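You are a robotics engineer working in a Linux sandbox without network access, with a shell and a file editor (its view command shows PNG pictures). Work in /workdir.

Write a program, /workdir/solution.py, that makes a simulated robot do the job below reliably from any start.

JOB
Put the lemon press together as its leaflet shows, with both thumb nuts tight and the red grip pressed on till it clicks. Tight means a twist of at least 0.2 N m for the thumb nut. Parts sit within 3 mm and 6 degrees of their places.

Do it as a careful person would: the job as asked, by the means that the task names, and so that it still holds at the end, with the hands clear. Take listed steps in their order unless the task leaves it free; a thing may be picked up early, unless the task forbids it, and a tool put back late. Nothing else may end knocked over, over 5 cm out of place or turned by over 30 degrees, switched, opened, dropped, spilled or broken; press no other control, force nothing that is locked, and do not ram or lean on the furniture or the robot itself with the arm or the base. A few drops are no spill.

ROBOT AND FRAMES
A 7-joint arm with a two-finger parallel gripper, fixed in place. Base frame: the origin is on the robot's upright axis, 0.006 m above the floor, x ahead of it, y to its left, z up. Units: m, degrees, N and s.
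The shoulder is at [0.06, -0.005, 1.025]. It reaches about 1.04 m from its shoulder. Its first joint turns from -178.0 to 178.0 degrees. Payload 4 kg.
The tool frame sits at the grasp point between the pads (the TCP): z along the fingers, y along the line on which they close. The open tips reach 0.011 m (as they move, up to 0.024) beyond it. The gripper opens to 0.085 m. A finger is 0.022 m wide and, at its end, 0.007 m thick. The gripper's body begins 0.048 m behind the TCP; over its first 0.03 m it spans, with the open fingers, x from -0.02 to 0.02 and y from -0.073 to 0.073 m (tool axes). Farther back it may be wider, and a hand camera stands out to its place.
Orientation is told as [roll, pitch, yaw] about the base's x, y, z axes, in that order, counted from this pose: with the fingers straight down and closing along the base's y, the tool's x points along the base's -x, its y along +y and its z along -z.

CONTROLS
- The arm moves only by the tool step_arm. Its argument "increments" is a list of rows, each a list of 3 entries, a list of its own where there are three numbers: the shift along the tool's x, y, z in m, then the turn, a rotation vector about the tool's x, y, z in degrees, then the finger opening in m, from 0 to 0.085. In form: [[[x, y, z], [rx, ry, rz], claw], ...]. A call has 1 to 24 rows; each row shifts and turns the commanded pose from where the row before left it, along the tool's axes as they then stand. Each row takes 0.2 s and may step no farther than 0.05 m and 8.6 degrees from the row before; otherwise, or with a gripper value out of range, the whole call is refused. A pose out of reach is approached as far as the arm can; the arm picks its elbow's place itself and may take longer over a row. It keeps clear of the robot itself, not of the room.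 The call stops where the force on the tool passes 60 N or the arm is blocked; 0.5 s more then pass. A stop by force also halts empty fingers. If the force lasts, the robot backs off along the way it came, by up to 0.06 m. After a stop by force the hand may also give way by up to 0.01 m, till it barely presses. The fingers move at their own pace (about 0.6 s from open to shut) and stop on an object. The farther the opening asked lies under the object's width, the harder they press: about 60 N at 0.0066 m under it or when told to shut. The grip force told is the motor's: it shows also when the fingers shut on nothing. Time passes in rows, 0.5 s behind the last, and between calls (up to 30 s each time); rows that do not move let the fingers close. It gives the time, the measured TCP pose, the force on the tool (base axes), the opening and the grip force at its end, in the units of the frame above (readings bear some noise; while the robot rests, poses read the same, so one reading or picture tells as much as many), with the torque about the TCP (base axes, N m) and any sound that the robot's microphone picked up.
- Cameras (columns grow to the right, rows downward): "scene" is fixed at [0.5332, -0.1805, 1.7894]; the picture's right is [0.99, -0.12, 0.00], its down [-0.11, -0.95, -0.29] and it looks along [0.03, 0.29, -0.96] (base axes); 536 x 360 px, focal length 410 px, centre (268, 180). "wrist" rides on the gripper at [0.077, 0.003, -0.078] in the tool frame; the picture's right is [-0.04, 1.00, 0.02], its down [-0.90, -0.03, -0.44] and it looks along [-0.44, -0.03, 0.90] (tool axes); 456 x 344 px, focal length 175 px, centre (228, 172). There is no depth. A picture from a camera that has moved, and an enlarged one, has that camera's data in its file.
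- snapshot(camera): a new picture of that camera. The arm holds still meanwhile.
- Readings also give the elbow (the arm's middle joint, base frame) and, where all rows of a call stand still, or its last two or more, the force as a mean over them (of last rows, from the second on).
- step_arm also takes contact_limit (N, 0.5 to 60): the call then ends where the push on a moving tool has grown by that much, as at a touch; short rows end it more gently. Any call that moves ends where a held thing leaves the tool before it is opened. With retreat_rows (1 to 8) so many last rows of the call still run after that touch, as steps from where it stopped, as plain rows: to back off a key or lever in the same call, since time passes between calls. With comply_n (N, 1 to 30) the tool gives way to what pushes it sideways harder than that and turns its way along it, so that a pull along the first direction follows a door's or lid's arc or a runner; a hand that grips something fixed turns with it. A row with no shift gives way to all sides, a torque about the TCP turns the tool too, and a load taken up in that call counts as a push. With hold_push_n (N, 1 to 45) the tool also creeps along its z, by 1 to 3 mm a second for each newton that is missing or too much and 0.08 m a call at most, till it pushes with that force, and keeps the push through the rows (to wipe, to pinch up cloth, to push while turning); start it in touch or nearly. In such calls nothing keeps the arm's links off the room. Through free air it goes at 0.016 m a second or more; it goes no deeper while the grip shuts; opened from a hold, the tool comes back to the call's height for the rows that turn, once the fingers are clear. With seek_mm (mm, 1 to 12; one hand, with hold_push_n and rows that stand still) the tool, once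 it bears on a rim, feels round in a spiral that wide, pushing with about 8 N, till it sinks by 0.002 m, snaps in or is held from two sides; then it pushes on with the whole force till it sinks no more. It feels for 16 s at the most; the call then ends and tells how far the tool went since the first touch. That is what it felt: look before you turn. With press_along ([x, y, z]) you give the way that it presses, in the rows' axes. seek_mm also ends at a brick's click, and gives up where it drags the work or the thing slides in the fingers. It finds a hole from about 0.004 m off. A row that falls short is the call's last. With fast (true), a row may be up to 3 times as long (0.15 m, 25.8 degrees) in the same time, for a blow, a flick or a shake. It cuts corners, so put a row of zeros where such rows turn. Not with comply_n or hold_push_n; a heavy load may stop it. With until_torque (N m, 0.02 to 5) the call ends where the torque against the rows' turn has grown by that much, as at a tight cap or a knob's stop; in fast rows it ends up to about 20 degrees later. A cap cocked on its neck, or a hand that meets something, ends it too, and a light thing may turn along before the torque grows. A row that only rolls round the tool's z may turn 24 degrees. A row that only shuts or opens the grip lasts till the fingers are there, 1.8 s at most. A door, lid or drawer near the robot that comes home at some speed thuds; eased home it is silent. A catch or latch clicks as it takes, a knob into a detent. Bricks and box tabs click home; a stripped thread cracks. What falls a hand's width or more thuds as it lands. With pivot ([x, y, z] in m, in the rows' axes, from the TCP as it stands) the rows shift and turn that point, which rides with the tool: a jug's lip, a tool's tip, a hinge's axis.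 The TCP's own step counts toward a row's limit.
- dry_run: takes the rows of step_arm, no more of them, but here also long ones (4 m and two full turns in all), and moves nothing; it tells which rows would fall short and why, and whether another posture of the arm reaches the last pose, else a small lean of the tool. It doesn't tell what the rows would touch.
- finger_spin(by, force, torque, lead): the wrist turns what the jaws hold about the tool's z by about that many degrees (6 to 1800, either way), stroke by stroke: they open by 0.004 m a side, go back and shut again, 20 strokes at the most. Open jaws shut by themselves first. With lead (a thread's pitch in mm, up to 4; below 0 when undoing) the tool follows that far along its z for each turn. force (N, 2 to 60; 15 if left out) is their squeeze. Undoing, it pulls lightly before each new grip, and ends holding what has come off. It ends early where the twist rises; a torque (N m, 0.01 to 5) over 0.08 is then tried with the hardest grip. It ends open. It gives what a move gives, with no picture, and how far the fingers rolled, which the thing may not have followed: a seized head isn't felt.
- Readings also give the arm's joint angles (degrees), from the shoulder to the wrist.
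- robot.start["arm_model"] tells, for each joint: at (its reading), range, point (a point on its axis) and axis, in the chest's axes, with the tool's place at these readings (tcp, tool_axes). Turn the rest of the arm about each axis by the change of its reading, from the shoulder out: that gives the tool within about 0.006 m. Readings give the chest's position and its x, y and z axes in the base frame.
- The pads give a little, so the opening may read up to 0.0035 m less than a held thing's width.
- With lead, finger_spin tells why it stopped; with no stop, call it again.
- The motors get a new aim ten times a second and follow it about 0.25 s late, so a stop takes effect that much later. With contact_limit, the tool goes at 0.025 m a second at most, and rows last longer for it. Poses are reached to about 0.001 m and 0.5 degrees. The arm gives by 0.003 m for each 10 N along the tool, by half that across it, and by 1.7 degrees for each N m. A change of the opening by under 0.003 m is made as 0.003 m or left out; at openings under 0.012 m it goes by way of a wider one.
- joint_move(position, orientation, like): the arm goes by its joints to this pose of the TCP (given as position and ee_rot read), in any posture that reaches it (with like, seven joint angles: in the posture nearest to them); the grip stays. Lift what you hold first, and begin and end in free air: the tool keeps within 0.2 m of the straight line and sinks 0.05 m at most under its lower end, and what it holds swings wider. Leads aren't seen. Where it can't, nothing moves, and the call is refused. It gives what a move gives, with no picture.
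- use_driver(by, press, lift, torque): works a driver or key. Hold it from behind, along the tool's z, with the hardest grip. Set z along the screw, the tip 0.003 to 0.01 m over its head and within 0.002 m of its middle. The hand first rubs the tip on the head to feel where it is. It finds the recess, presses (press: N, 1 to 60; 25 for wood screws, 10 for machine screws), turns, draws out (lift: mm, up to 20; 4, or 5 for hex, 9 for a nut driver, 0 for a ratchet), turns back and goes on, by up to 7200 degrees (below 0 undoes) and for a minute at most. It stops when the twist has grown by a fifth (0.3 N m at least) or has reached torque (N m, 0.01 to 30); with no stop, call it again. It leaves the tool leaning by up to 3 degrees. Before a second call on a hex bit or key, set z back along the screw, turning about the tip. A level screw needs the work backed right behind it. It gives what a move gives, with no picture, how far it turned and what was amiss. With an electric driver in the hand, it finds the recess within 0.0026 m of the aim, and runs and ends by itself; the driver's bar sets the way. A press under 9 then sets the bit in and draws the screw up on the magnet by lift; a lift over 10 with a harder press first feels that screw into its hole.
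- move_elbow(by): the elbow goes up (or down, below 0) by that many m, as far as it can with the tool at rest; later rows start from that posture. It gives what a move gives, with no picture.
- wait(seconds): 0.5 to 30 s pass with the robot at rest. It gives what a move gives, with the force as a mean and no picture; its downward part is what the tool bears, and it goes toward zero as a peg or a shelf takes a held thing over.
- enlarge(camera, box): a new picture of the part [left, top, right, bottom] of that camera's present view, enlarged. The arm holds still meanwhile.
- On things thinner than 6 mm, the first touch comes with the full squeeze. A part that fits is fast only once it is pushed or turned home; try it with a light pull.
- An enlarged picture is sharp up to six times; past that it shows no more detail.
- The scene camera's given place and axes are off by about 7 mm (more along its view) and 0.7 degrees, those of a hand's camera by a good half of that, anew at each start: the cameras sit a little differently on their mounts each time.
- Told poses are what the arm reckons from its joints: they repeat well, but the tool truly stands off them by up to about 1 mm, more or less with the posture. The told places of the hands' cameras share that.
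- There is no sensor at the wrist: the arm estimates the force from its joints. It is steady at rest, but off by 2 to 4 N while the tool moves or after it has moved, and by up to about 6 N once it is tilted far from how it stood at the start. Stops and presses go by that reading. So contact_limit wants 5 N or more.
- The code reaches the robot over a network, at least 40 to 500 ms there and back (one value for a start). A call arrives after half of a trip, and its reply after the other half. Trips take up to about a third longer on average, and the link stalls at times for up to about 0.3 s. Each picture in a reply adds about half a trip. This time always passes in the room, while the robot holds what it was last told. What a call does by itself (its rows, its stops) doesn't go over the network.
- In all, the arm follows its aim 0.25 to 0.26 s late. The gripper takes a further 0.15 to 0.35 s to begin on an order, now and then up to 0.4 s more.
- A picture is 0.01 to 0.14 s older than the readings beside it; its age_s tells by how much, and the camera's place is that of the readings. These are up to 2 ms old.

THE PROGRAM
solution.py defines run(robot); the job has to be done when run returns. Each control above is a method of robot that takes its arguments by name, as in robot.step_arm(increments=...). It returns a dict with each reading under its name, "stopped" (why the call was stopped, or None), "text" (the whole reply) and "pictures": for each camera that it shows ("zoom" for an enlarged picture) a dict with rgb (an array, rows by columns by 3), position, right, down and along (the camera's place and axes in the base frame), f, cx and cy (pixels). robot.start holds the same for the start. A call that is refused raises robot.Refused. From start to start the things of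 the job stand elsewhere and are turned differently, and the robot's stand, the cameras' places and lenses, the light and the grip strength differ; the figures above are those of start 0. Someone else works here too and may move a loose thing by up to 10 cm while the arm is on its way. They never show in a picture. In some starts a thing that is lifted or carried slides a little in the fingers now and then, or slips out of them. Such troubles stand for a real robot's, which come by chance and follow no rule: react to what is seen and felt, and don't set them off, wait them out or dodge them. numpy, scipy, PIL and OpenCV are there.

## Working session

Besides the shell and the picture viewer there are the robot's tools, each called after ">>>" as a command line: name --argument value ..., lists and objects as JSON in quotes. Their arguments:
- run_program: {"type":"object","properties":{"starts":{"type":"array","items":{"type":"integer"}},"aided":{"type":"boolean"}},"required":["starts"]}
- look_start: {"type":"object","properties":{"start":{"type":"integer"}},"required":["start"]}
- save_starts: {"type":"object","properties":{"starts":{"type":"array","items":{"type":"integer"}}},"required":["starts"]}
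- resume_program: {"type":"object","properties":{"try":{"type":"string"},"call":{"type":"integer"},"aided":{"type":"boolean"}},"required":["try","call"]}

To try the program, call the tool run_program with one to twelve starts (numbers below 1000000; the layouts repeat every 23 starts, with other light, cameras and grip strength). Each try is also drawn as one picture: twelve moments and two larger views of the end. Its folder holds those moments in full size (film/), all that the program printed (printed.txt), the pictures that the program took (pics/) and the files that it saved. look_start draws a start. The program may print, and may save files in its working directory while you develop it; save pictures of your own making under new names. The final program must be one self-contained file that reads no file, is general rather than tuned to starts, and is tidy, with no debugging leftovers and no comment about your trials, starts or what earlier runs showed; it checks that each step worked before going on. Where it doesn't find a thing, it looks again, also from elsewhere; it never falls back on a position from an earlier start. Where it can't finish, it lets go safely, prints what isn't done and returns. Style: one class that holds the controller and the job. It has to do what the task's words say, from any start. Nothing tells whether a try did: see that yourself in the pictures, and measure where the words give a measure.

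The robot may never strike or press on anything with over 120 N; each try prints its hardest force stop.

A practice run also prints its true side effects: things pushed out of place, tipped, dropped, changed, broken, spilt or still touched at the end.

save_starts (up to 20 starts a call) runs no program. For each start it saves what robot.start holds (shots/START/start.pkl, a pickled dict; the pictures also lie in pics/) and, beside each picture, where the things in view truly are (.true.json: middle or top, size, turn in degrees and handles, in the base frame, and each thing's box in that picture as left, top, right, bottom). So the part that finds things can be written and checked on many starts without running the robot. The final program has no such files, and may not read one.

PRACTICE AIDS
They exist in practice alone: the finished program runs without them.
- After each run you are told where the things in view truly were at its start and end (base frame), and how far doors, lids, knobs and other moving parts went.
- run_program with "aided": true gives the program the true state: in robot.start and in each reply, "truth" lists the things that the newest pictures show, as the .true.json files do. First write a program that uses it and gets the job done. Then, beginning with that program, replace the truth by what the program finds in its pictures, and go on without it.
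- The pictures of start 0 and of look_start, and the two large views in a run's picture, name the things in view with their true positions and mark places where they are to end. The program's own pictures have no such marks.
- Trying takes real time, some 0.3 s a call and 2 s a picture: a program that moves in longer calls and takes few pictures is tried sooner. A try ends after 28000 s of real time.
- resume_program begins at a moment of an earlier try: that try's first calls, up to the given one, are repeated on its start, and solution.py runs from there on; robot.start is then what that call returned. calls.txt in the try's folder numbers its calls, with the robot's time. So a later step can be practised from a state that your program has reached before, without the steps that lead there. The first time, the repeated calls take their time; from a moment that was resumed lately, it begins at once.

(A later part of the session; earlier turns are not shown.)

```bash
cd /workdir && cat src/60_work.py src/90_run.py
```

```text
    # ------------------------------------------------------------ planning

    def seat_of(self, step):
        offset = np.array([step.x, 0, step.foot]) * self.base.scale
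        return self.base.pose @ frame(offset)

    def free_spot(self):
        """A level place in easy reach, as far as may be from all things."""
        places, edges = self.spots[:, :2], self.spots[:, 2]
        room = cKDTree(self.obstacles()[:, :2]).query(places)[0]
        reach = np.linalg.norm(places - SHOULDER[:2], axis=1)
        cost = (20 * np.maximum(edges - 0.3, 0) + 20 * np.exp(-room / 0.04)
                + 100 * np.maximum(abs(reach - 0.5) - 0.14, 0))
        return frame(np.r_[places[cost.argmin()], self.table])

    def lift_over(self, seat):
        """How far above a seat a part is when it is clear of the press."""
        skin = np.vstack([skin_of(thing) for thing in self.press()]) - seat[:3, 3]
        near = (apart(seat, self.base.pose) < 0.03) | (np.hypot(*skin.T[:2]) < 0.03)
        return skin[near, 2].max(initial=self.table + PEG - seat[2, 3]) + 0.01

    def placing(self, part, grasp, seat, points, tilts=(0,)):
        """The cheapest way to bring a part so held to a seat: its cost, the
        part's pose in the seat's frame, and the height of its release."""
        period, lift = KINDS[part.name].period, self.lift_over(seat)
        openings = (width_of(part), min(width_of(part) + RELEASE, OPEN))
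        best = (np.inf, None, 0)
        for tilt in tilts:
            axes = spin(grasp[:3, 1] * np.radians(tilt))
            tilted = resting(altered(part, pose=frame(axes=axes)), 0).pose
            for yaw in range(0, 360, 180 if period == 180 else 15):
                twist = frame(axes=turn("z", yaw)) @ (tilted if tilt else frame())
                pose = seat @ twist @ grasp
                if not (in_reach(pose) and in_reach(shifted(pose, UP * lift))):
                    continue
                for drop in HOLDS[part.name].drops:
                    cost = 1.5 * np.sqrt(drop) + 0.4 * abs(tilt)
                    if cost < best[0]:
                        cost += self.unease(shifted(pose, UP * drop * MM),
                                            openings, points)
                        if cost < best[0]:
                            best = (cost, twist, drop * MM)
        return best

    def ways_to_take(self, part, pitches, points):
        """All grasps that the part's place allows."""
        width, skin = width_of(part), skin_of(part)
        floor = min(skin[:, 2].min(), self.table + BOARD + 2 * MM) + 1.5 * MM
        poses = [part.pose]
        if part.name in REVERSIBLE and lean(part.pose) > 60:
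            poses.append(swung(part, spin(np.pi * part.pose[:3, 0])).pose)
        for pose, pitch in itertools.product(poses, pitches):
            # A bar is taken by the facets of its boss.
            headings = (np.arange(5.6, 360, 11.25) if KINDS[part.name].period == 180
                        else np.arange(0, 360, 15) + bearing(pose[2].round(3)))
            for heading in headings:
                tool = pose @ grasp_of(part, heading, pitch)
                sunk = max(floor - lowest(tool, finger_boxes(width)), 0)
                tool = shifted(tool, UP * sunk)
                if (sunk > 9 * MM or not in_reach(tool)
                        or not in_reach(shifted(tool, UP * 0.05))):
                    continue
                for slack, price in ((16 * MM, 2 * len(self.balked)), (8 * MM, 3)):
                    opening = min(width + slack, OPEN)
                    cost = price + self.unease(tool, (width, opening), points)
                    hand = np.vstack([BODY_BOXES, finger_boxes(opening)])
                    if cost == np.inf or clearances(tool, hand, skin).min() < 2.5 * MM:
                        continue
                    yield SimpleNamespace(
                        part=part, pose=pose, grasp=inv(pose) @ tool,
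                        pitch=pitch, opening=opening,
                        cost=(cost + 0.5 * sunk / MM + 20 * abs(tool[2, 1])
                              + 0.005 * angle_between(tool, self.aim)))
                    if cost < 3:
                        break

    def best_way(self, parts, seat, pitches, aside):
        """The grasp that best suits both a part's place and a seat, or None."""
        best, least = None, np.inf
        for part in parts:
            points, tried = self.obstacles(but=part), set()
            ways = self.ways_to_take(part, pitches, points)
            tilts = resting_tilts(part) if aside else (0,)
            for way in sorted(ways, key=lambda way: way.cost):
                fresh = way.pitch not in tried or KINDS[part.name].period == 180
                if fresh and way.cost < least:
                    tried.add(way.pitch)
                    way.cost += self.placing(part, way.grasp, seat, points, tilts)[0]
                    if way.cost < least:
                        best, least = altered(way, aside=aside), way.cost
        return best

    def choose(self, parts, step):
        """How to take one of the parts: for its seat if that can be done, else
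        to stand it up nearer, or else to take away what is in its way."""
        ready = [part for part in parts if part.name == step.name
                 and (lean(part.pose) < 8 or part.name in REVERSIBLE)]
        direct = self.best_way(ready, self.seat_of(step), HOLDS[step.name].pitches,
                               False)
        if direct and (direct.cost < 17 or direct.part.aside or self.balked):
            return direct
        spot, pitches = self.free_spot(), range(-180, 180, 10)
        way = self.best_way(parts, spot, pitches, True)
        if direct and not (way and way.cost + 10 < direct.cost):
            return direct
        near = [other for other in self.loose
                if any(apart(other.pose, part.pose) < 0.11 for part in parts)]
        way = way or self.best_way(near, spot, pitches, True)
        if not way:
            self.lose(parts[0])
            raise RuntimeError("the hand can't get at it")
        return way

    # -------------------------------------------------------------- taking

    def confirm_loose(self, part, found):
        """Takes over a loose part's new fit, or counts the part as strayed."""
        if found.support < SEEN:
            self.lose(part)
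            raise RuntimeError("it is not where it was seen")
        part.pose = found.pose

    def inspect(self, way):
        """Measures a loose part from close by."""
        views = []
        for side in (-1, 1):
            pose = way.pose @ way.grasp @ frame((0, side * 0.04, 0))
            self.travel(self.clear(shifted(pose, UP * 0.08)))
            views.append(self.view(skin_of(way.part)))
        self.confirm_loose(way.part,
                           attitude_of(way.part, views, self.neighbours(way.part)))

    def sight_loose(self, part):
        freedom = leeway(1.5, 0.7, 0, 2 * bool(KINDS[part.name].period))
        self.confirm_loose(part, fit(part, [self.view(skin_of(part))], freedom,
                                     3 * MM, self.neighbours(part)))

    def depth_round(self, part, tool):
        """How far the fingers reach down past the top of a part."""
        return skin_of(part)[:, 2].max() - lowest(tool, finger_boxes(self.claw))

    def take(self, way):
        part = way.part
        part.pose, self.claw = way.pose, way.opening
        rise = self.depth_round(part, part.pose @ way.grasp) + 0.012
        self.travel(shifted(part.pose @ way.grasp, UP * rise))
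        self.sight_loose(part)
        pose = part.pose @ way.grasp
        self.settle(shifted(pose, UP * rise), 0.8 * MM)
        short = self.descend(self.tool[2, 3] - pose[2, 3], 4 * MM, 7)
        down = short < 4.5 * MM
        if down:
            if short > 1.5 * MM:    # a finger stands on a board
                self.move(shifted(self.aim, UP * 1.5 * MM))
            self.sight_loose(part)
            self.set_claw(width_of(part) - HOLDS[part.name].squeeze)
        if not (down and self.gripping
                and abs(self.opening + MM - width_of(part)) < 3.5 * MM):
            self.set_claw(way.opening)
            self.balked.append(pose)
            raise RuntimeError("the fingers did not get round it")
        self.loose = [other for other in self.loose if other is not part]
        self.held = altered(part, pose=inv(self.tool) @ part.pose,
                            aside=way.aside, tilts=resting_tilts(part))
        self.held.pose[1, 3] -= to_world(self.held, UP * HOLDS[part.name].height)[1]
        self.sounds = ""
        self.lift()
        self.sight_held()

    def lift(self):
        """Draws the held part up off its pegs, unless it sticks."""
        start, force = self.aim, self.reply["contact_force"][2]
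        for height in (0.012, 0.04):
            self.move(shifted(start, UP * height), 0.01)
            if force - self.reply["contact_force"][2] > 10:
                self.move(start, 3 * MM)
                self.strayed = self.release()
                raise RuntimeError("it is stuck")

    def fetch(self, step):
        self.search(step.name)
        parts = [part for part in self.loose if part.name == step.name]
        require(parts, "it is nowhere to be seen")
        way = self.choose(parts, step)
        self.claw = way.opening
        self.inspect(way)
        self.take(self.choose([way.part], step))

    def sight_held(self):
        """Measures how the part sits in the fingers, where it may have slid."""
        part, = self.in_hand()
        period, skin = KINDS[part.name].period, skin_of(part)
        views = [altered(self.view(np.vstack([skin, skin - UP * 6 * MM])), load=[])]
        pinch = to_world(part, UP * HOLDS[part.name].height)
        freedom = leeway(1, 0.5, 0.6, 3 * bool(period),
                         pivot=pinch - part.pose[:3, 3])
        found = fit(part, views, freedom, 3 * MM)
        axis = UP if period else self.tool[:3, 1]
        angles = (0, -20, 20) if period == 60 else (0, -7, 7)
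        guesses = [altered(guess, pose=shifted(guess.pose, -UP * slide * MM))
                   for guess in [swung(part, spin(axis * np.radians(angle)), pinch)
                                 for angle in angles]
                   for slide in (-3, 0, 4, 8, 12)]
        slid = best_fit(guesses, views, 3 * freedom)
        if slid.support > found.support + 0.1:
            found = slid
        if found.support < SEEN:
            self.held.aside = True
            raise RuntimeError("it sits askew in the fingers")
        self.held.pose = inv(self.tool) @ found.pose

    # ------------------------------------------------------------- placing

    def tool_for(self, pose, above=0.0):
        """The tool's pose that brings the held part to, or above, this pose."""
        return shifted(pose, UP * above) @ inv(self.held.pose)

    def foot(self):
        return self.in_hand()[0].pose[2, 3]

    def release(self):
        """Opens the fingers and draws them off the part."""
        part, = self.in_hand()
        self.held = None
        self.set_claw(width_of(part) + RELEASE)
        self.draw_off(part)
        return part

    def draw_off(self, part):
        rise = self.depth_round(part, self.tool) + 0.012
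        self.move(shifted(self.aim, UP * rise), 0.008)

    def set_aside(self):
        """Sets the held part down on a free spot of the table."""
        spot = self.free_spot()
        near = np.linalg.norm(self.spots[:, :2] - spot[:2, 3], axis=1) < 0.025
        self.spots[near, 2] += 0.5
        cost, twist, _ = self.placing(self.held, inv(self.held.pose), spot,
                                      self.obstacles(), self.held.tilts)
        require(cost < np.inf, "there is no room to set it down")
        self.travel(self.tool_for(spot @ twist, PEG))
        short = self.descend(PEG + 6 * MM, 2 * MM, 6)
        require(short > 2 * MM, "nothing bears it")
        self.loose.append(self.release())

    def vantage(self, hover, side, marks):
        """A pose to one side of hover from which the marks show well."""
        def merit(pose):
            seen = in_sight(self.view_from(pose), marks)
            return seen.mean() - 2 * np.linalg.norm((pose - hover)[:3, 3])

        ahead = turn("z", posture(hover)[1])
        return max((self.clear(shifted(hover, ahead @ [-back, side * 0.045, 0]))
                    for back in (0, 0.03, 0.06, 0.09, 0.12, 0.16)), key=merit)

    def guides_of(self, step):
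        """What guides a step's part, each with the points to be looked at."""
        guides = [thing for thing in self.press() if thing.name in step.guides] or [
            altered(self.base, solid=ROD_TIP,
                    pose=self.base.pose @ frame((x * self.base.scale, 0, 0)))
            for x in ([step.x] if step.x else [-ROD_X * MM, ROD_X * MM])]
        for guide in guides:
            skin = guide.solid.skin[:, :3]
            skin = skin[np.hypot(*skin.T[:2]) < 0.04]
            yield guide, to_world(guide, skin[skin[:, 2] > skin[:, 2].max() - 0.025])

    def sight_seat(self, step, hover):
        """Measures the press from two sides; gives the seat's pose."""
        whole, close = [], []
        marks = [points for _, points in self.guides_of(step)]
        for side in (-1, 1):
            self.travel(self.vantage(hover, side, np.vstack(marks)))
            whole.append(self.view(skin_of(self.base)))
            close += [self.view(points) for points in marks]
        base = fit(self.base, whole + close, leeway(2, 0.5, 0, 2), 4 * MM,
                   self.seated)
        self.confirm_press(base)
        self.shift_press(base.pose)
        places = []
        for guide, _ in self.guides_of(step):
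            others = [thing for thing in self.seated if thing is not guide]
            found = fit(guide, close, leeway(1.5, 0.7), 3 * MM, others)
            places.append((found if found.support > 0.8 * SEEN else guide).pose[:3, 3])
        seat = self.seat_of(step)
        seat[:2, 3] = np.mean(places, 0)[:2]
        if KINDS[step.name].period == 180:
            seat[:3, :3] = turn("z", bearing(places[1] - places[0]))
        return seat

    def insert(self, step, seat, drop):
        """Lowers the held part into its seat, feeling round where it is stopped."""
        entry, caught, home = to_world(
            self.base, np.outer([step.entry, step.caught, step.foot], UP))[:, 2]
        end = home + (drop or -1.5 * MM)
        require(self.descend(self.foot() - entry - 6 * MM, 5 * MM, 9) < 3 * MM,
                "something is in the way to its seat")
        for miss, offset in enumerate(FEELING):
            if miss:
                self.move(shifted(self.aim, UP * 5 * MM), 3 * MM)
            if self.foot() > entry:
                self.sight_held()
            above = self.tool_for(shifted(seat, offset), self.foot() - home)
            self.settle(above, 0.45 * MM if self.foot() > entry else 3 * MM)
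            first = max(min(self.foot(), entry) - 0.012, end)
            if self.descend(self.foot() - first, 1.5 * MM, 7) < 1.5 * MM:
                self.descend(self.foot() - end - 0.012, 5 * MM, 12)
                self.descend(self.foot() - end, 1.5 * MM, 8)
            if self.foot() < caught:
                return
        raise RuntimeError("it does not go into its seat")

    def put(self, step):
        seat = self.seat_of(step)
        lift = self.lift_over(seat)
        cost, twist, drop = self.placing(self.held, inv(self.held.pose), seat,
                                         self.obstacles())
        if cost == np.inf:
            self.held.aside = True
            raise RuntimeError("so held, it can't be brought to its seat")
        seat = self.sight_seat(step, self.tool_for(seat @ twist, lift)) @ twist
        self.sight_held()
        self.travel(self.tool_for(seat, lift))
        self.confirm_press(fit(self.base, [self.view(skin_of(self.base))],
                               leeway(1.5, 0.5, 0, 1), 3 * MM, self.seated))
        self.insert(step, seat, drop)
        if step.name == "thumb nut":
            self.twists = []
            self.turn_nut(180, 7.6, NUT_TIGHT)      # onto the first thread
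        self.strayed = self.release()

    def check_seat(self, step):
        """Counts the part that was let go over its seat as seated, if it is."""
        part, seat = self.strayed, self.seat_of(step)
        yaw = bearing(part.pose[:, 0]) - bearing(seat[:, 0])
        yaw *= KINDS[part.name].period != 180
        home = altered(part, pose=seat @ frame(axes=turn("z", yaw)))
        hover, views = self.clear(self.aim), []
        for side in (-1, 1):
            self.travel(self.vantage(hover, side, skin_of(home)))
            views.append(self.view(skin_of(home)))
        found = measure(home, views, self.press())
        elsewhere = measure(part, views, self.press())
        if elsewhere.support > found.support + 0.05:
            found = elsewhere
        if found.support < SEEN:
            self.search(part.name)
            self.strayed = part if self.missing(part.name) else None
            raise RuntimeError("it does not show in its seat")
        self.strayed = None
        off = middle_of(found) - middle_of(home)
        spare = step.caught - step.foot if step.name in FASTENED else 0
        if np.hypot(*off[:2]) > 5 * MM or off[2] > spare + 3 * MM or lean(found.pose) > 6:
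            self.loose.append(found)
            raise RuntimeError("it does not sit right")
        self.seated.append(found)

    # ----------------------------------------------------------- fastening

    def turn_nut(self, by, pace, twist):
        """Turns the gripped nut on, as far as the wrist allows; tells whether
        it resists by that twist more than it did while it ran free."""
        self.roll(np.clip(self.wrist + WRIST_SWING, 1, by), pace, THREAD_LEAD,
                  until_torque=twist + 0.08)
        self.twists.append(self.reply["torque"][2])
        return ("torque" in self.stopped
                or self.twists[-1] > np.median(self.twists[:20]) + twist)

    def over_nut(self, nut):
        return frame(nut.pose[:3, 3]) @ grasp_of(nut, posture(self.aim)[1], 0)

    def sight_nut(self, nut):
        """Measures the press, which a nut may have turned, and then the nut."""
        pivot = nut.pose[:3, 3]
        base = best_fit(
            [swung(self.base, turn("z", -angle), pivot) for angle in range(0, 17, 4)],
            [self.view(skin_of(self.base))],
            leeway(0.7, 0, 0, 2, pivot=pivot - self.base.pose[:3, 3]),
            others=self.seated)
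        if base.support < SEEN:
            self.set_claw(width_of(nut) + NUT_SLACK)
            self.draw_off(nut)
            self.find_press()
        self.shift_press(base.pose)
        views = [self.view(skin_of(nut))]
        found = best_fit(yawed(nut), views, leeway(1, 2, 0, 8), 5 * MM)
        if found.support > SEEN:
            nut.pose = found.pose
        elif not self.gripping:
            self.strayed = self.seated.pop()
            raise RuntimeError("it does not show on its rod")

    def regrip(self, nut):
        """Takes a nut by two of its flats, with the wrist rolled back."""
        self.set_claw(width_of(nut) + NUT_SLACK)
        room = WRIST_SWING - self.wrist
        askew = (posture(self.aim)[1] + room - bearing(nut.pose[:, 0])) % 60
        self.roll(askew - room)
        self.sight_nut(nut)
        self.settle(self.over_nut(nut), 0.7 * MM)
        self.set_claw(width_of(nut) - HOLDS[nut.name].squeeze)

    def tighten(self, nut):
        """Bears down on a nut, so that the base stands firmer, and turns it by
        degrees. It is tight if it twice resists enough or takes the press along."""
        if self.wrist + WRIST_SWING < 70:
            self.regrip(nut)
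        self.move(shifted(self.aim, -UP * 8 * MM), 2 * MM)
        stand, signs = self.base.pose, 0
        for _ in range(12):
            signs += self.turn_nut(5, 2, NUT_TIGHT)
            self.sight_nut(nut)
            signs += 2 * (angle_between(stand, self.base.pose) > 2.5)
            if signs >= 2:
                break
        self.move(at_height(self.aim, self.tool[2, 3]), 2 * MM)
        self.set_claw(width_of(nut) + NUT_SLACK)
        return signs >= 2

    def screw_down(self, nut, seat):
        """Runs a started nut down its rod, the last turn in small portions, and
        tightens it."""
        self.claw = width_of(nut) + NUT_SLACK
        self.travel(shifted(self.over_nut(nut), UP * 0.025))
        require(self.descend(0.025, 4 * MM, 7) < 3 * MM,
                "the fingers did not get round it")
        for _ in range(MOST_PORTIONS):
            if not self.gripping or self.wrist + WRIST_SWING < PORTION:
                self.regrip(nut)
            stand, gap = self.base.pose, nut.pose[2, 3] - seat[2, 3]
            by = np.clip(360 * (gap - 1.3 * MM) / THREAD_LEAD, PORTION, 180)
            resists = self.turn_nut(by, 7.6, NUT_SEATED)
            self.sight_nut(nut)
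            if (resists and gap < 3 * MM or angle_between(stand, self.base.pose) > 2
                    ) and self.tighten(nut):
                break
        else:
            self.set_claw(width_of(nut) + NUT_SLACK)
            raise TimeoutError("a thumb nut does not come tight")
        self.draw_off(nut)
        if gap > 3 * MM:
            raise TimeoutError("a thumb nut jams on its rod")

    def press_home(self, grip):
        """Pushes on the seated grip with the shut fingers until it clicks."""
        top = to_world(grip, UP * KINDS[grip.name].height)
        above = frame(top + UP * (tip_reach(0) + 0.012),
                      hand_axes(posture(self.aim)[1]))
        for force in (25, 45, 45):
            if "snap" in self.sounds or "click" in self.sounds:
                return
            self.travel(above)
            self.set_claw(0)
            self.settle(above, 0.8 * MM)
            self.descend(0.018, 1.5 * MM, 6)
            self.follow([self.aim] * 12, hold_push_n=force)
            self.move(shifted(above, UP * 0.04), 0.008)
            self.aim = self.tool
        if not ("snap" in self.sounds or "click" in self.sounds):
            raise TimeoutError("the grip does not click")

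    # ------------------------------------------------------- the whole job

    def advance(self, step):
        """Does the next thing that a step needs; tells whether it is done."""
        if len(self.seated) > STEPS.index(step):
            if step.name == "thumb nut":
                self.screw_down(self.seated[-1], self.seat_of(step))
            if step.name == "palm grip":
                self.press_home(self.seated[-1])
            return True
        if self.held and self.held.aside:
            self.set_aside()
        elif self.held:
            self.put(step)
        elif (self.strayed and self.strayed.name == step.name
              and apart(self.strayed.pose, self.seat_of(step)) < 0.02):
            self.check_seat(step)
        else:
            self.fetch(step)
        return False

    def carry_out(self, step):
        self.balked = []
        for _ in range(MOST_ACTIONS):
            try:
                if self.advance(step):
                    return
            except (RuntimeError, self.robot.Refused) as setback:
                print(f"{step.name}: {setback}")
                if not self.held:
                    self.rise()
        raise TimeoutError(f"the {step.name} could not be fitted")

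    def let_down(self):
        """Lowers the held part onto whatever is under it, and lets it go."""
        self.descend(self.foot() - self.table + 0.01, 4 * MM, 7)
        self.strayed = self.release()

    def retreat(self):
        self.rise()
        self.claw = OPEN
        self.travel(self.clear(polar_pose(
            bearing(wrist_of(self.aim)), 0.4, WORK_HEIGHTS[1] + 0.1, 0, 0)))

    def withdraw(self):
        """Sets down what the hand still holds and takes it clear of the press."""
        for action in (self.set_aside, self.let_down, self.retreat):
            if bool(self.held) != (action == self.retreat):
                with contextlib.suppress(RuntimeError, TimeoutError,
                                         self.robot.Refused):
                    action()

    def work(self):
        steps = list(STEPS)
        try:
            self.survey()
            while steps:
                self.carry_out(steps[0])
                steps.pop(0)
            print("The lemon press is assembled.")
        except (RuntimeError, TimeoutError, self.robot.Refused) as reason:
            print(f"Stopped, as {reason}. Not done:",
                  ", ".join(step.name for step in steps))
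        self.withdraw()


def run(robot):
    LemonPressJob(robot).work()
```

```bash
cd /workdir && cat dev_drop.py tools/t_fall.py tools/build.sh tools/ed.py; cat tools/common.py | head -90
```

```text
def true_of(t):
    return min(TRUTH[t.name],key=lambda q:np.linalg.norm(middle_of(t)-q['centre']))
_att=attitude_of
def attitude_of(t,views,others):
    f=_att(t,views,others); q=true_of(f)
    log(f'  attitude {f.name} p{len(LOG)-2} lean {lean(f.pose):.0f} sup {f.support:.2f} odds {f.odds:.0f}',vs_truth(f))
    if abs(lean(f.pose)-q['tilt'])>120 and overturned(f) and np.linalg.norm(middle_of(f)-q['centre'])<.02:
        f=max((measure(g,views,others) for g in overturned(f)),key=lambda g:g.odds); log('!!!!! FLIPMISS',f.support,f.odds)
    return f
def recover(j,st):
    j.balked=[]
    for _ in range(11):
        try:
            if j.held and j.held.aside: j.set_aside()
            elif j.held:
                log('!!!!! RECOVERED',st.name,vs_truth(j.in_hand()[0])); j.set_aside(); return
            else: j.fetch(st)
        except RuntimeError as e:
            log('!!!!!',st.name,e)
            if not j.held: j.rise()
    log('!!!!! GAVE UP',st.name)
    if j.held: j.let_down()
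    j.strayed=None
def drop(j,st,tilt,height):
    global resting_tilts
    parts=[p for p in j.loose if p.name==st.name]; keep=resting_tilts; resting_tilts=lambda p:(tilt,-tilt)
    spot=shifted(j.free_spot(),UP*height); j.balked=[]
    try:
        way=j.best_way(parts,spot,range(-180,180,10),True)
        if not way: log('!!!!! nodrop',st.name); return False
        j.claw=way.opening; j.inspect(way); way=j.best_way([way.part],spot,range(-180,180,10),True)
        if not way: log('!!!!! nodrop2',st.name); return False
        j.take(way)
        c,twist,_=j.placing(j.held,inv(j.held.pose),spot,j.obstacles(),j.held.tilts)
        if twist is not None: j.travel(j.tool_for(spot@twist))
        part,=j.in_hand(); j.held=None; j.set_claw(OPEN); j.follow([j.aim]*3); j.move(j.aim@frame(-UP*.04),.02); j.rise(); j.strayed=part
        j.hide=[p for p in j.loose if p.name==st.name]
    except RuntimeError as e:
        log('!!!!! dropfail',e); j.hide=[]
        if not j.held: j.rise()
    finally: resting_tilts=keep
    return True
def main(j):
    j.survey(); inner=j.choose
    j.choose=lambda parts,st: inner([p for p in parts if not any(p is h for h in j.hide)] or parts,st)
    k=int(j.base.pose[0,3]*1e5)%2
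    for name,tilt,h in [('thumb nut',125,.04),('guide bush',125,.04),('palm grip',125,.04)]+[[('reamer cone',110,.03),('pip strainer',120,.03),('long sleeve',70,.02)],[('steel beaker',100,.02),('domed plunger',80,.02),('crossbar',30,.05)]][k]:
        st=next(s for s in STEPS if s.name==name); j.tag=name.split()[-1]; log('=====',name)
        if drop(j,st,tilt,h): recover(j,st)
    j.withdraw()
exec(open('/workdir/tools/common.py').read())
import time
CASES=[('025_75',52,'long sleeve'),('025_77',52,'long sleeve'),('025_71',93,'steel beaker'),('025_73',52,'steel beaker'),('025_79',52,'steel beaker'),('025_71',52,'palm grip'),('025_71',387,'domed plunger'),('025_73',253,'domed plunger'),('025_79',93,'domed plunger'),('024_47',354,'thumb nut'),('024_34',52,'short sleeve')]
ims=[]
for k in (map(int,sys.argv[1:]) if sys.argv[1:] else range(len(CASES))):
    run,i,name=CASES[k]
    L=loadlog(run); V=[logview(p) for p in L[i:i+6]]; assert all('look_round' in v.tag for v in V),[v.tag for v in V]
    base=V[0].press[0]; table=base.pose[2,3]; known=V[0].press+V[0].loose
    tr=[q for q in L[i+5]['truth'][name] if not any(np.linalg.norm(middle_of(t)-q['centre'])<.01 for t in known)][0]
    del L
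    c=np.mean([v.tool[:3,3] for v in V],0) if run=='025_79' and i>60 else np.array(tr['centre'])+.03
    sp=edge_space(V,c,.24,2*MM); F=[]
    for tilt in KINDS[name].tilts+KINDS[name].fallen: F+=candidates(sp,name,base.scale,table+np.array([0,BOARD]),[tilt],known)
    F.sort(key=lambda t:-t.merit); print(run,name,tr['centre'],tr['tilt'])
    near=[t for t in F if np.linalg.norm(middle_of(t)-tr['centre'])<.03]
    for t in F[:3]+[t for t in near[:2] if not any(t is u for u in F[:3])]: print(f'    merit {t.merit:.2f} score {t.score:.2f} sup {t.support:.2f} weak {t.weakest:.2f} ev {t.evidence:.0f} col {off_colour(t,V):.2f} lean {lean(t.pose):.0f} off',((middle_of(t)-tr['centre'])/MM).round())
    t=(near or F)[0]; v=max(V,key=lambda v:in_sight(v,skin_of(t)).mean()); ims.append(draw([t],v,crop=t,size=250))
mosaic(ims,4)
#!/bin/bash
# build.sh [dev|final] [extra files]
cd /workdir; m=$1; shift
if [ "$m" = final ]; then cat src/*.py > solution.py; else cat src/*.py dev_log.py "$@" > solution.py; fi
python3 -c "import ast;ast.parse(open('solution.py').read())" && wc -l solution.py
def sub(f,a,b,n=1):
    f='/workdir/'+f if '/' in f or f.startswith('dev') else [x for x in __import__('glob').glob('/workdir/src/'+f+'*')][0]
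    s=open(f).read(); assert s.count(a)>=1,(f,a); assert n==0 or s.count(a)==1,('many',f,a); open(f,'w').write(s.replace(a,b))
def cut(f,a,b,new):
    f=[x for x in __import__('glob').glob('/workdir/src/'+f+'*')][0]
    s=open(f).read(); i=s.index(a); j=s.index(b,i+1) if b else len(s); open(f,'w').write(s[:i]+new+s[j:])
import glob,pickle,sys,os
os.environ.setdefault('OPENBLAS_NUM_THREADS','1')
exec(compile(''.join(open(f).read() for f in sorted(glob.glob('/workdir/src/*.py'))),'ALL','exec'))
_mv=make_view
def make_view(p,m): return _mv({'load':[],**p},m)
np.set_printoptions(suppress=True,linewidth=170,precision=4)
def oldviews(run,mount):
    L=pickle.load(open(run+'/log.pkl','rb'))
    out=[]
    for v in L:
        v=dict(v,tool=frame(v['tp'],v['tR']),opening=.085); w=make_view(v,np.array(mount)*1e-3); w.tag=v['tag']; w.truth=v['truth']; out.append(w)
    return out
def draw(things,view,sc=1.0,others=(),gain=True,crop=None,size=300):
    im=view.rgb[:,:,::-1].astype(np.float32)
    if gain: im=255*np.clip(im/np.percentile(im,99.5),0,1)**.7
    im=im.astype(np.uint8); o=np.zeros(2)
    if crop is not None:
        u=project(view,to_world(crop,crop.solid.skin[:,:3]))[0]; u=np.clip(u,0,im.shape[1::-1]); h=max((u.max(0)-u.min(0)).max()*.65,12); o=(u.max(0)+u.min(0))/2-h; sc=size/2/h
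        im=cv2.warpAffine(im,np.array([[sc,0,(.5-o[0])*sc-.5],[0,sc,(.5-o[1])*sc-.5]]),(size,size),flags=cv2.INTER_CUBIC)
    else: im=cv2.resize(im,None,fx=sc,fy=sc,interpolation=cv2.INTER_CUBIC)
    for t in things:
        m=edge_matches(t,view,1*MM,others)
        if m is None: continue
        ok=(m.quality*np.exp(-.5*(m.offset/np.hypot(.6*m.size,t.rough)[:,None])**2)).max(1)
        for p,k in zip(m.pixels,ok):
            q=np.round((p+.5-o)*sc-.5).astype(int); cv2.rectangle(im,tuple(map(int,q)),tuple(map(int,q+(1 if im.shape[0]>400 else 0))),(0,255,0) if k>.35 else (255,0,255),-1)
    return im
def mosaic(ims,cols,out='/workdir/pics/m.png'):
    H=max(i.shape[0] for i in ims); W=max(i.shape[1] for i in ims)
    m=np.zeros(((len(ims)+cols-1)//cols*H,cols*W,3),np.uint8)
    for k,i in enumerate(ims): m[k//cols*H:k//cols*H+i.shape[0],k%cols*W:k%cols*W+i.shape[1]]=i
    cv2.imwrite(out,m)
def label(im,s):
    cv2.putText(im,s,(3,12),0,0.42,(0,0,0),3); cv2.putText(im,s,(3,12),0,0.42,(0,255,255),1); return im
def shapefit(build,par,free,groups,iters=5,rough=.2*MM,fd=None):
    """groups: list of (pose, views, scale); fits shape params `free` and each group's xyz+yaw"""
    par=dict(par); fd=leeway(4,4,0,3) if fd is None else fd
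    T=[SimpleNamespace(solid=build(SimpleNamespace(**par)),pose=g[0],scale=g[2],rough=rough) for g in groups]
    T=[fit(t,g[1],fd,4*MM) for t,g in zip(T,groups)]; p0=np.array([par[k] for k in free],float); nf=len(fd)
    for it in range(iters):
        sg=max(rough*1.2,1.2*MM*.55**it); obs=[]
        for gi,(t,g) in enumerate(zip(T,groups)):
            for v in g[1]:
                m=edge_matches(t,v,3*sg,())
                if m is None: continue
                w=m.quality*np.exp(-.5*(m.offset/sg)**2); k=w.argmax(1); i=np.arange(len(k)); ok=w[i,k]>.15
                obs.append((gi,v,(m.pixels+m.normal*(m.offset[i,k]/m.size)[:,None])[ok],m.pixels[ok],m.normal[ok],np.sqrt(w[i,k]*m.weight)[ok],m.size[ok]))
        def state(x):
            q=dict(par); q.update({k:par[k]+d for k,d in zip(free,x)}); S=build(SimpleNamespace(**q)); out=[]
            for gi,t in enumerate(T):
                c=x[len(free)+nf*gi:][:nf]@fd/4
                out.append(SimpleNamespace(solid=S,pose=frame(t.pose[:3,3]+c[:3],spin(c[3:6])@t.pose[:3,:3]),scale=t.scale,rough=rough))
            return q,out
        def res(x):
            q,TT=state(x); r=[(np.array([q[k] for k in free])-p0)*.15,x[len(free):]*.05]
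            for gi,v,u,u0,n,w,sz in obs:
                t=TT[gi]; P,A,W=edges_seen(t.solid,to_local(t,v.eye)); pp=project(v,to_world(t,P))[0]; a=unit(project(v,to_world(t,P+A*1e-4))[0]-pp)
                j=cKDTree(pp).query(u0,k=6)[1]; nn=a[j][...,::-1]*[1,-1]; d=((pp[j]-u0[:,None])*nn).sum(2); cs=(nn*n[:,None]).sum(2)
                b=(abs(d)+.1*np.linalg.norm(pp[j]-u0[:,None],axis=2)+20*(1-abs(cs))).argmin(1); i=np.arange(len(b))
                d=(d*np.sign(cs))[i,b]*sz/MM; d[abs(d)>.25]=0
                r.append(w*(d-((u-u0)*n).sum(1)*sz/MM))
            return np.concatenate(r)
        x=np.zeros(len(free)+nf*len(T)); r0=res(x)
        J=np.array([(res(x+.1*e)-r0)/.1 for e in np.eye(len(x))]).T
        x=-np.linalg.lstsq(J,r0,rcond=None)[0]; par,T=state(x)
    T=[fit(t,g[1],fd,1*MM) for t,g in zip(T,groups)]
    print({k:round(float(par[k]),2) for k in free},'rms %.2f'%np.sqrt(np.mean(r0**2)),[(t.pose[:3,3].round(4).tolist(),round(float(t.support),2)) for t in T])
    return par,T
SURVEYS=['/workdir/runs/007_start0','/workdir/runs/006_start24']+['/workdir/runs/007_start%d'%i for i in range(2,12)]
REL=[1,.965,.9856,.9715,.9912,.9658,1.0062,.9453,.9965,.9453,.9839,.9537]
def survey(i):
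    run=SURVEYS[i]; L=pickle.load(open(run+'/log.pkl','rb')); m,P=pickle.load(open(run+'/cal.pkl','rb'))
    V=[make_view(p,m) for p in L]
    for v,p in zip(V,L): v.tag=p['tag']
    return V,P,truethings(alltruth(L),.977*REL[i])
def truethings(truth,s):
    T=[]
    for n,ts in truth.items():
        n=n.replace('lemon press ','')
        if n in KINDS:
            for t in ts:
                h=KINDS[n].height*s; th=make_thing(n,frame([*t['centre'][:2],(t['centre'][2]-h/2+t['foot_top_z'][0]+t['foot_top_z'][1]-h)/3],turn('z',t['yaw'])),s); th.tilt=t['tilt']; th.t=t; T.append(th)
    return T
def alltruth(L):
    tr={}
    for p in L:
        for n,ts in p['truth'].items():
            if len(ts)>=len(tr.get(n,[])): tr[n]=ts
    return tr
def loadlog(run):
```

```bash
cd /workdir && cat dev_log.py; cat tools/S.sh tools/L.sh; cat tools/t_survey.py
```

```text
import pickle, time, sys, traceback
np.set_printoptions(suppress=True,linewidth=200,precision=2)
LOG=[]; TRUTH={}; LF=open('log.txt','w'); T0=time.time(); CUR=[None]
def log(*a):
    print(*[round(float(x),3) if isinstance(x,(float,np.floating)) else x for x in a],file=LF,flush=True)
def vs_truth(b):
    ts=TRUTH.get(b.name.replace('base','lemon press base'))
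    if not (ts and b.solid is KINDS[b.name].solid): return ''
    c=middle_of(b); t=min(ts,key=lambda t:np.linalg.norm(c-t['centre'])); return f"vs truth {((c-t['centre'])/MM).round(1)} tilt {t['tilt']}"
def spy_fit(name):
    inner=globals()[name]
    def outer(a,*args,**k):
        f=sys._getframe(1); top='self' in f.f_locals; f=f.f_back if f.f_code.co_name[0]=='<' else f
        if top and name=='best_fit': a=list(a)
        b=inner(a,*args,**k)
        if top:
            if name=='best_fit': a=a[len(a)>3]
            R=CUR[0].tool[:3,:3] if f.f_code.co_name=='sight_held' else np.eye(3)
            log(f"  {f.f_code.co_name}.{name} {a.name if a.solid is KINDS[a.name].solid else 'rod'} p{len(LOG)-1} d={((b.pose-a.pose)[:3,3]@R/MM).round(1)} r={np.degrees(rotvec(b.pose[:3,:3]@a.pose[:3,:3].T)@R).round(1)} lean {lean(b.pose):.0f} sup {b.support:.2f} weak {b.weakest:.2f} ev {b.evidence:.0f}",vs_truth(b))
        return b
    globals()[name]=outer
for _n in ('fit','best_fit','measure'): spy_fit(_n)
_mbp=mount_by_pads
def mount_by_pads(p,m):
    n=_mbp(p,m); log('  mount',(m/MM).round(1),'pads add',((n-m)/MM).round(1)); return n
class Spy:
    def __init__(s,robot):
        s.robot=robot; s.start=robot.start; s.Refused=robot.Refused; s.n=0; s.note(robot.start)
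    def note(s,r):
        if r.get('truth'):
            d={}
            for t in r['truth']: d.setdefault(t['name'],[]).append(t)
            for n,ts in d.items():
                old=TRUTH.get(n,[])
                if len(ts)==1 and len(old)==2:
                    ts=ts+[max(old,key=lambda o:np.linalg.norm(np.subtract(o['centre'],ts[0]['centre'])))]
                TRUTH[n]=ts
    def __getattr__(s,name):
        def call(**k):
            s.n+=1; r=getattr(s.robot,name)(**k); s.note(r)
            if 'position' in r:
                f=sys._getframe(1); st=[]; j=CUR[0]; aim=j.aim
                while f and f.f_code.co_name!='run': st.append(f.f_code.co_name); f=f.f_back
                ex={a:b for a,b in r.items() if (a in ('stopped','heard') or 'reach' in a) and b}
                e=inv(aim)@frame(r['position'],Rotation.from_euler('xyz',r['ee_rot'],degrees=True).as_matrix()@DOWN)
                log(f"#{s.n} t{r['time']:.0f} {'<'.join([x for x in st if x not in ('follow','move','outer')][:2])} n{len(k.get('increments',[]))} {(np.array(r['position'])/MM).round(1)} e{(aim[:3,:3]@e[:3,3]/MM).round(1)} {np.degrees(np.linalg.norm(rotvec(e[:3,:3]))):.1f} F{np.round(r['contact_force']).astype(int)} o{r['opening']/MM:.1f} g{r['grasp_force']:.0f}",*(['T',r['torque'][2],'w',r['joint angles'][6]] if 'roll' in st else [np.round(r['joint angles']).astype(int)] if st[1] in ('travel','unwind','raise_elbow') or name=='joint_move' else []),ex or '')
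            return r
        return call
def wrap_method(name,before=None,after=None):
    inner=getattr(LemonPressJob,name)
    def outer(self,*a,**k):
        if before: before(self,*a)
        try: r=inner(self,*a,**k)
        except Exception as e:
            if name=='advance': log('!!!!!',a[0].name,repr(e))
            raise
        if after: after(self,r,*a)
        return r
    setattr(LemonPressJob,name,outer)
S_=lambda ts:[(t.name,t.pose.copy(),t.scale) for t in ts if t]
def _after_picture(self,p,*a):
    f=sys._getframe(2)
    while f.f_code.co_name in ('view','<listcomp>','outer'): f=f.f_back
    q=dict(p,rgb=cv2.imencode('.png',np.ascontiguousarray(p['rgb'],np.uint8))[1],tag=f'{getattr(self,"tag","")} {f.f_code.co_name}'.strip(),n=self.robot.n,mount=self.mount.copy(),truth=dict(TRUTH),held=S_(self.in_hand()),press=S_(self.press()),loose=S_(self.loose)); del q['load']; LOG.append(q)
STATES={}
def _before_advance(self,st):
    if getattr(self,'st',None) is not st: self.st=st; self.tag=st.name.split()[-1]; log('=====',st.name,'cpu',int(time.process_time()))
    STATES[self.robot.n]=dict(aim=self.aim,claw=self.claw,mount=self.mount,table=self.table,spots=self.spots.copy(),lens=dict(self.lens,rgb=None),press=S_(self.press()),loose=S_(self.loose),held=S_([self.held]),aside=self.held and self.held.aside,strayed=S_([self.strayed]),leaflet=self.leaflet and (self.leaflet.pose,self.leaflet.solid.skin),step=STEPS.index(st))
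wrap_method('picture',after=_after_picture)
wrap_method('advance',before=_before_advance)
wrap_method('choose',after=lambda s,w,*a: log('  plan',w.part.name,'cost',w.cost,'pitch',w.pitch,'open',w.opening,'aside',w.aside,'lean',lean(w.pose),'r',apart(w.pose,frame(SHOULDER))))
wrap_method('take_stock',after=lambda s,r,*a: [log('  stock',t.name,(middle_of(t)/MM).round(),'lean %.0f merit %.2f'%(lean(t.pose),getattr(t,'merit',-1)),vs_truth(t)) for t in s.loose]+[log('  MISSING',n) for n in KINDS if s.missing(n)])
wrap_method('insert',before=lambda s,st,seat,drop: log('  insert drop',drop),after=lambda s,r,st,*a: log('  foot',(s.foot()-s.base.pose[2,3])/s.base.scale/MM,'of',st.foot/MM))
wrap_method('sight_nut',after=lambda s,r,nut: log('  nutz %.1f'%((nut.pose[2,3]-s.base.pose[2,3]-.178*s.base.scale)/MM)))
def main(j): j.work()
def resume(j):
    ss=[(pickle.load(open(f'/workdir/runs/{r}/states.pkl','rb'))[n],n) for r,n in RESUME]
    s,j.robot.n=min(ss,key=lambda s:np.abs(s[0]['aim']-j.tool).sum()); T=lambda k:[make_thing(*t) for t in s[k]]
    j.robot.n+=2
    j.aim,j.claw,j.table,j.spots=s['aim'],s['claw'],s['table'],s['spots']; j.lens=dict(s['lens'],rgb=j.lens['rgb']); j.set_mount(s['mount'])
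    if np.abs(j.aim-j.tool).max()>.005: j.aim=j.tool
    j.base,*j.seated=T('press'); j.loose=T('loose'); j.strayed=(T('strayed') or [None])[0]
    if s['held']: j.held=altered(T('held')[0],aside=s['aside'],tilts=(0,))
    if s['leaflet']: j.leaflet=SimpleNamespace(pose=s['leaflet'][0],solid=SimpleNamespace(skin=s['leaflet'][1]),scale=3)
    j.survey=lambda:None; inner=j.carry_out
    j.carry_out=lambda st: inner(st) if STEPS.index(st)>=s['step'] else None
    j.work()
def run(robot):
    spy=Spy(robot)
    resumed=robot.start.get('time',1)>0
    if resumed: spy.start=dict(robot.wait(seconds=.5),pictures=robot.snapshot(camera='wrist')['pictures'])
    j=CUR[0]=LemonPressJob(spy)
    try: resume(j) if resumed and RESUME else main(j)
    except Exception: log(traceback.format_exc()); print(traceback.format_exc()[-500:])
    log('real',time.time()-T0,'cpu',time.process_time())
    pickle.dump(LOG,open('log.pkl','wb')); pickle.dump(STATES,open('states.pkl','wb'))
RESUME=None
#!/bin/bash
# S.sh run : setbacks, retries, per start
for d in /workdir/runs/$1_*; do echo "$(basename $d) $(grep mount $d/log.txt | sed 's/.*add//' | tr -s ' ') $(tail -1 $d/log.txt)"; done
#!/bin/bash
sed -E "s/\"joints allow a turn about the tool's z of\": \[[^]]*\],? ?//; s/'mean force': \[[^]]*\],? ?//; s/\{\}//; s/  +/ /g; s/\[ /[/g; s/, 'stopped in row [0-9]+': \"[^\"]*\"//; s/the force on the tool changed by as much[^\"]*/touch/" "$1/log.txt"
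exec(open('/workdir/tools/common.py').read())
import time
for run in sys.argv[1:]:
    L=loadlog(run); tr=alltruth(L[:47])
    pics=[dict(logpic(p),load=[]) for p in L[:47] if p['tag']=='sweep']
    pads=[dict(logpic(p),load=[]) for p in L[:47] if p['tag']=='pad_pictures']
    del L
    tiles=[p for i,p in enumerate(pics) if i%3]
    m0,features=calibrate(pics)
    mount=mount_by_pads(pads,m0); print('==',run,(m0/MM).round(1),((mount-m0)/MM).round(1))
    views=[make_view(t,mount) for t in tiles]
    space = edge_space(views, SHOULDER + [0.45, 0, 0], 0.7, 4 * MM)
    base = find_base(space, USUAL_SCALE, TABLE_HEIGHTS)
    j=LemonPressJob.__new__(LemonPressJob); j.base=base; j.table=base.pose[2,3]; j.loose=[]; j.seated=[]; j.held=None; j.misses=[]; j.tool=frame()
    sp=j.take_stock(views,base.pose[:3,3],0.64)
    out=[]
    for t in [base]+j.loose:
        c=middle_of(t); q=min(tr.get(t.name.replace('base','lemon press base'),[dict(centre=[0,0,0],tilt=-1)]),key=lambda q:np.linalg.norm(c-q['centre']))
        out.append(f"{t.name.split()[-1]} {getattr(t,'merit',t.support):.2f} e{np.linalg.norm(c-q['centre'])/MM:.1f}"+(f" lean {lean(t.pose):.0f}/{q['tilt']}" if lean(t.pose)>1 or q['tilt'] else ''))
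    print('  ',' | '.join(out),'MISSING',[n for n in KINDS if j.missing(n)],flush=True)
```

```bash
cd /workdir && tools/L.sh runs/025_start69 > /tmp/l69.txt; grep -n "!!!!!\|=====" /tmp/l69.txt | head -50; grep -n "!!!!!" /tmp/l69.txt | grep "stopped on" | head -1
```

```text
37:===== thumb nut
38:!!!!! nodrop thumb nut
39:===== guide bush
40:!!!!! nodrop guide bush
41:===== palm grip
42:!!!!! nodrop palm grip
43:===== steel beaker
69:!!!!! steel beaker the arm was stopped on its way
84:!!!!! steel beaker the arm was stopped on its way
97:!!!!! steel beaker the arm was stopped on its way
110:!!!!! steel beaker the arm was stopped on its way
123:!!!!! steel beaker the arm was stopped on its way
136:!!!!! steel beaker the arm was stopped on its way
149:!!!!! steel beaker the arm was stopped on its way
162:!!!!! steel beaker the arm was stopped on its way
175:!!!!! steel beaker the arm was stopped on its way
188:!!!!! steel beaker the arm was stopped on its way
201:!!!!! steel beaker the arm was stopped on its way
203:!!!!! GAVE UP steel beaker
204:===== domed plunger
209:!!!!! dropfail the arm was stopped on its way
228:!!!!! RECOVERED domed plunger vs truth [-0.4 0.5 0.8] tilt 0
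230:!!!!! domed plunger the arm was stopped on its way
231:!!!!! RECOVERED domed plunger vs truth [0.2 -0.2 -0.6] tilt 2
236:!!!!! domed plunger the arm was stopped on its way
237:!!!!! RECOVERED domed plunger vs truth [-0.4 0.5 -0.7] tilt 10
245:===== crossbar
274:!!!!! crossbar the arm was stopped on its way
286:!!!!! crossbar the arm was stopped on its way
299:!!!!! crossbar the arm was stopped on its way
312:!!!!! crossbar the arm was stopped on its way
325:!!!!! crossbar the arm was stopped on its way
338:!!!!! crossbar the arm was stopped on its way
351:!!!!! crossbar the arm was stopped on its way
364:!!!!! crossbar the arm was stopped on its way
377:!!!!! crossbar the arm was stopped on its way
390:!!!!! crossbar the arm was stopped on its way
403:!!!!! crossbar the arm was stopped on its way
405:!!!!! GAVE UP crossbar
69:!!!!! steel beaker the arm was stopped on its way
```

```bash
cd /workdir && sed -n 56,98p /tmp/l69.txt | cut -c1-260
```

```text
 sight_held.best_fit steel beaker p51 d=[0.3 -0. 0.2] r=[-0.1 0.1 -0.2] lean 0 sup 0.68 weak 0.59 ev 95 vs truth [0.5 0.5 0.8] tilt 0
#82 t122 travel<drop n24 [354.9 182.1 790.1] e[0.2 0.4 0.4] 0.2 F[1 0 -2] o53.3 g54 [21 75 -73 122 -98 -107 175] 
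#83 t123 travel<drop n2 [354.9 182.1 789.8] e[0.2 0.4 0.1] 0.3 F[1 0 -4] o53.3 g55 [22 73 -71 122 -98 -105 175] 
#84 t124 raise_elbow<travel n0 [354.9 182. 789.7] e[0.2 0.3 -0. ] 0.3 F[1 0 -2] o53.3 g54 [22 72 -70 122 -99 -104 175] {'out of reach, approached as far as the arm can': 'row 1'}
#85 t126 raise_elbow<travel n1 [355. 182.1 789.8] e[0.3 0.4 0.1] 0.3 F[1 0 -2] o53.3 g55 [22 72 -70 122 -99 -104 175] 
#86 t127 set_claw<drop n1 [355. 182.1 789.9] e[0.1 0.2 0.1] 0.2 F[1 0 -1] o85.3 g0 
#87 t128 drop<main n3 [354.9 182.1 789.8] e[0. 0.2 0. ] 0.2 F[0 0 -1] o84.8 g0 
#88 t130 drop<main n3 [336.9 200.4 821.2] e[0.1 0.2 0.8] 0.2 F[1 1 -3] o84.8 g0 
#89 t131 rise<drop n10 [335. 199.8 877.6] e[-1.8 -0.4 -136.4] 0.6 F[1 1 -2] o84.8 g0 {'out of reach, approached as far as the arm can': 'row 4 (row 4: joint 6, 7 at its end (1 is at the shoulder); short by 0.02 m and 0.0 degrees)'}
#90 t132 travel<look_round n11 [333. 199.2 886.7] e[-86.5 261. -137.3] 58.3 F[0 1 -3] o84.8 g0 [22 68 -87 119 -110 -117 176] {'out of reach, approached as far as the arm can': 'row 1 (row 1: joint 6, 7 at its end (1 is at the shoulder); short by 0.01 m and 0.0
#91 t133 rise<unwind n15 [331. 199.1 894.9] e[-2. -0.1 -275.1] 0.7 F[0 2 -1] o84.8 g0 {'out of reach, approached as far as the arm can': 'row 1 (row 1: joint 6, 7 at its end (1 is at the shoulder); short by 0.01 m and 0.0 degrees)'}
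#92 t136 roll<unwind n8 [331.4 199. 894.8] e[0.4 -0.1 -0.1] 0.1 F[-1 2 -2] o84.8 g0 T -0.05 w 45.4 
#93 t144 travel<look_round n24 [398.7 1.9 1001.4] e[-10.5 33.6 -17.6] 21.0 F[3 2 -1] o84.8 g0 [-42 74 -131 108 -120 -118 175] {'out of reach, approached as far as the arm can': 'row 21 (row 21: joint 6, 7 at its end (1 is at the shoulder); short by 0.005 m and
!!!!! steel beaker the arm was stopped on its way
#94 t145 rise<recover n1 [396.5 3.5 1013.7] e[-2.2 1.5 -0.2] 0.7 F[0 1 -2] o84.8 g0 
#95 t146 travel<sweep n24 [396.5 3.5 1013.6] e[-193.4 116.6 -66.4] 170.1 F[0 1 -2] o84.8 g0 [-42 73 -132 107 -121 -118 175] {'out of reach, approached as far as the arm can': 'row 1 (row 1: joint 6, 7 at its end (1 is at the shoulder); short by 0.007 m and 0.0
#96 t147 rise<unwind n8 [395.4 5. 1022.5] e[-1.1 1.5 -147.5] 0.0 F[0 1 -3] o84.8 g0 {'out of reach, approached as far as the arm can': 'row 1 (row 1: joint 6, 7 at its end (1 is at the shoulder); short by 0.011 m and 0.0 degrees)'}
#97 t150 roll<unwind n8 [395.5 5.1 1022.3] e[0.1 0.1 -0.2] 0.6 F[2 0 -2] o84.8 g0 T 0.08 w 49.8 
#98 t152 travel<sweep n10 [597.9 -118.7 1080.3] e[-0.4 -0.5 0.3] 0.3 F[1 1 1] o84.8 g0 [-25 45 -59 52 -126 -107 63] 
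#102 t156 travel<sweep n7 [604.9 72.7 1080.6] e[0.4 0. 0.6] 0.4 F[1 0 0] o84.8 g0 [-12 46 -66 51 -132 -104 65] 
#106 t159 travel<sweep n7 [544.9 253.8 1079.5] e[-0.2 -0.4 -0.5] 0.1 F[1 0 -2] o84.8 g0 [15 46 -62 53 -124 -108 62] 
#110 t162 travel<sweep n7 [427. 404.1 1079.6] e[-0.2 -0.4 -0.4] 0.1 F[2 1 -2] o84.8 g0 [26 47 -71 53 -129 -105 62] 
#114 t166 travel<sweep n7 [264.2 505.1 1079.5] e[-0.7 -0.3 -0.5] 0.2 F[0 1 -1] o84.8 g0 [55 46 -63 54 -124 -108 61] 
#118 t169 travel<sweep n7 [78. 544. 1079.7] e[0. -0.7 -0.3] 0.1 F[-1 -1 -3] o84.8 g0 [66 47 -70 54 -130 -105 62] 
#122 t174 travel<sweep n24 [143.3 535.9 1079.3] e[-29.9 2.7 -0.7] 53.1 F[2 1 -2] o84.8 g0 [52 66 -116 55 -106 -118 176] {'out of reach, approached as far as the arm can': 'row 17 (row 17: joint 6, 7 at its end (1 is at the shoulder); short by 0.002 m and 3.0 d
#123 t176 rise<unwind n5 [142.5 534.7 1087.6] e[-0.8 -1.2 -82.4] 0.8 F[0 -1 0] o84.8 g0 {'out of reach, approached as far as the arm can': 'row 1 (row 1: joint 6, 7 at its end (1 is at the shoulder); short by 0.01 m and 0.0 degrees)'}
#124 t179 roll<unwind n8 [142.2 534.4 1088.4] e[-0.3 -0.3 0.8] 0.4 F[3 0 -3] o84.8 g0 T 0.19 w 20.2 
#125 t185 travel<sweep n24 [164.8 532.5 1081.7] e[-3.2 -1. -0.2] 16.1 F[2 1 -2] o84.8 g0 [48 68 -121 54 -107 -118 175] {'out of reach, approached as far as the arm can': 'row 23 (row 23: joint 6, 7 at its end (1 is at the shoulder); short by 0.002 m and 8.0 de
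!!!!! steel beaker the arm was stopped on its way
#126 t186 rise<recover n1 [164.7 532.4 1082.2] e[-0.1 -0.1 0.5] 0.2 F[2 1 -1] o84.8 g0 
#127 t191 travel<sweep n24 [375.4 101.6 1079.8] e[1.7 1. -1.2] 0.5 F[0 3 -2] o84.8 g0 [-28 42 -95 86 -145 -108 103] 
#128 t196 travel<sweep n22 [551.1 -257.3 1076.8] e[3.4 1.9 -3.2] 0.4 F[1 0 -2] o84.8 g0 [-39 45 -56 51 -128 -106 64] 
#132 t200 travel<sweep n7 [605.1 -76.3 1079.8] e[-0.1 0.7 -0.2] 0.2 F[1 -1 1] o84.8 g0 [-27 45 -63 52 -134 -103 66] 
#136 t203 travel<sweep n7 [596.9 113.8 1080.3] e[-0.1 -0.1 0.3] 0.2 F[0 2 -1] o84.8 g0 [-1 45 -61 53 -125 -107 62] 
#140 t206 travel<sweep n7 [524.5 290.4 1080. ] e[0.5 0.1 0. ] 0.2 F[2 1 -3] o84.8 g0 [11 46 -68 53 -131 -104 64] 
#144 t209 travel<sweep n7 [394.7 431.1 1079.9] e[-0.3 -0.1 -0.1] 0.3 F[0 1 -1] o84.8 g0 [39 46 -64 53 -123 -109 61] 
#148 t213 travel<sweep n7 [225.5 519.5 1079.9] e[-0.1 0.1 -0.1] 0.2 F[2 1 -2] o84.8 g0 [51 46 -68 53 -131 -104 63] 
#152 t218 travel<sweep n24 [285.8 493.2 1079.1] e[-28.3 10.4 -0.9] 53.2 F[1 2 0] o84.8 g0 [36 66 -116 56 -106 -117 175] {'out of reach, approached as far as the arm can': 'row 17 (row 17: joint 6, 7 at its end (1 is at the shoulder); short by 0.003 m and 3.0 d
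#153 t219 rise<unwind n5 [284.5 492.5 1087.7] e[-1.3 -0.7 -82.3] 0.4 F[1 2 0] o84.8 g0 {'out of reach, approached as far as the arm can': 'row 1 (row 1: joint 6, 7 at its end (1 is at the shoulder); short by 0.01 m and 0.0 degrees)'}
#154 t223 roll<unwind n8 [284.5 492.1 1087.5] e[-0. -0.4 -0.2] 0.4 F[1 0 -1] o84.8 g0 T 0.17 w 19.7 
#155 t228 travel<sweep n24 [306.4 485. 1081.9] e[-2.7 0.6 0. ] 16.4 F[2 1 -1] o84.8 g0 [32 68 -121 54 -107 -117 175] {'out of reach, approached as far as the arm can': 'row 23 (row 23: joint 6, 7 at its end (1 is at the shoulder); short by 0.002 m and 8.0 degr
!!!!! steel beaker the arm was stopped on its way
#156 t229 rise<recover n1 [306.3 485. 1082.3] e[-0.1 -0. 0.4] 0.4 F[1 1 -3] o84.8 g0 
```

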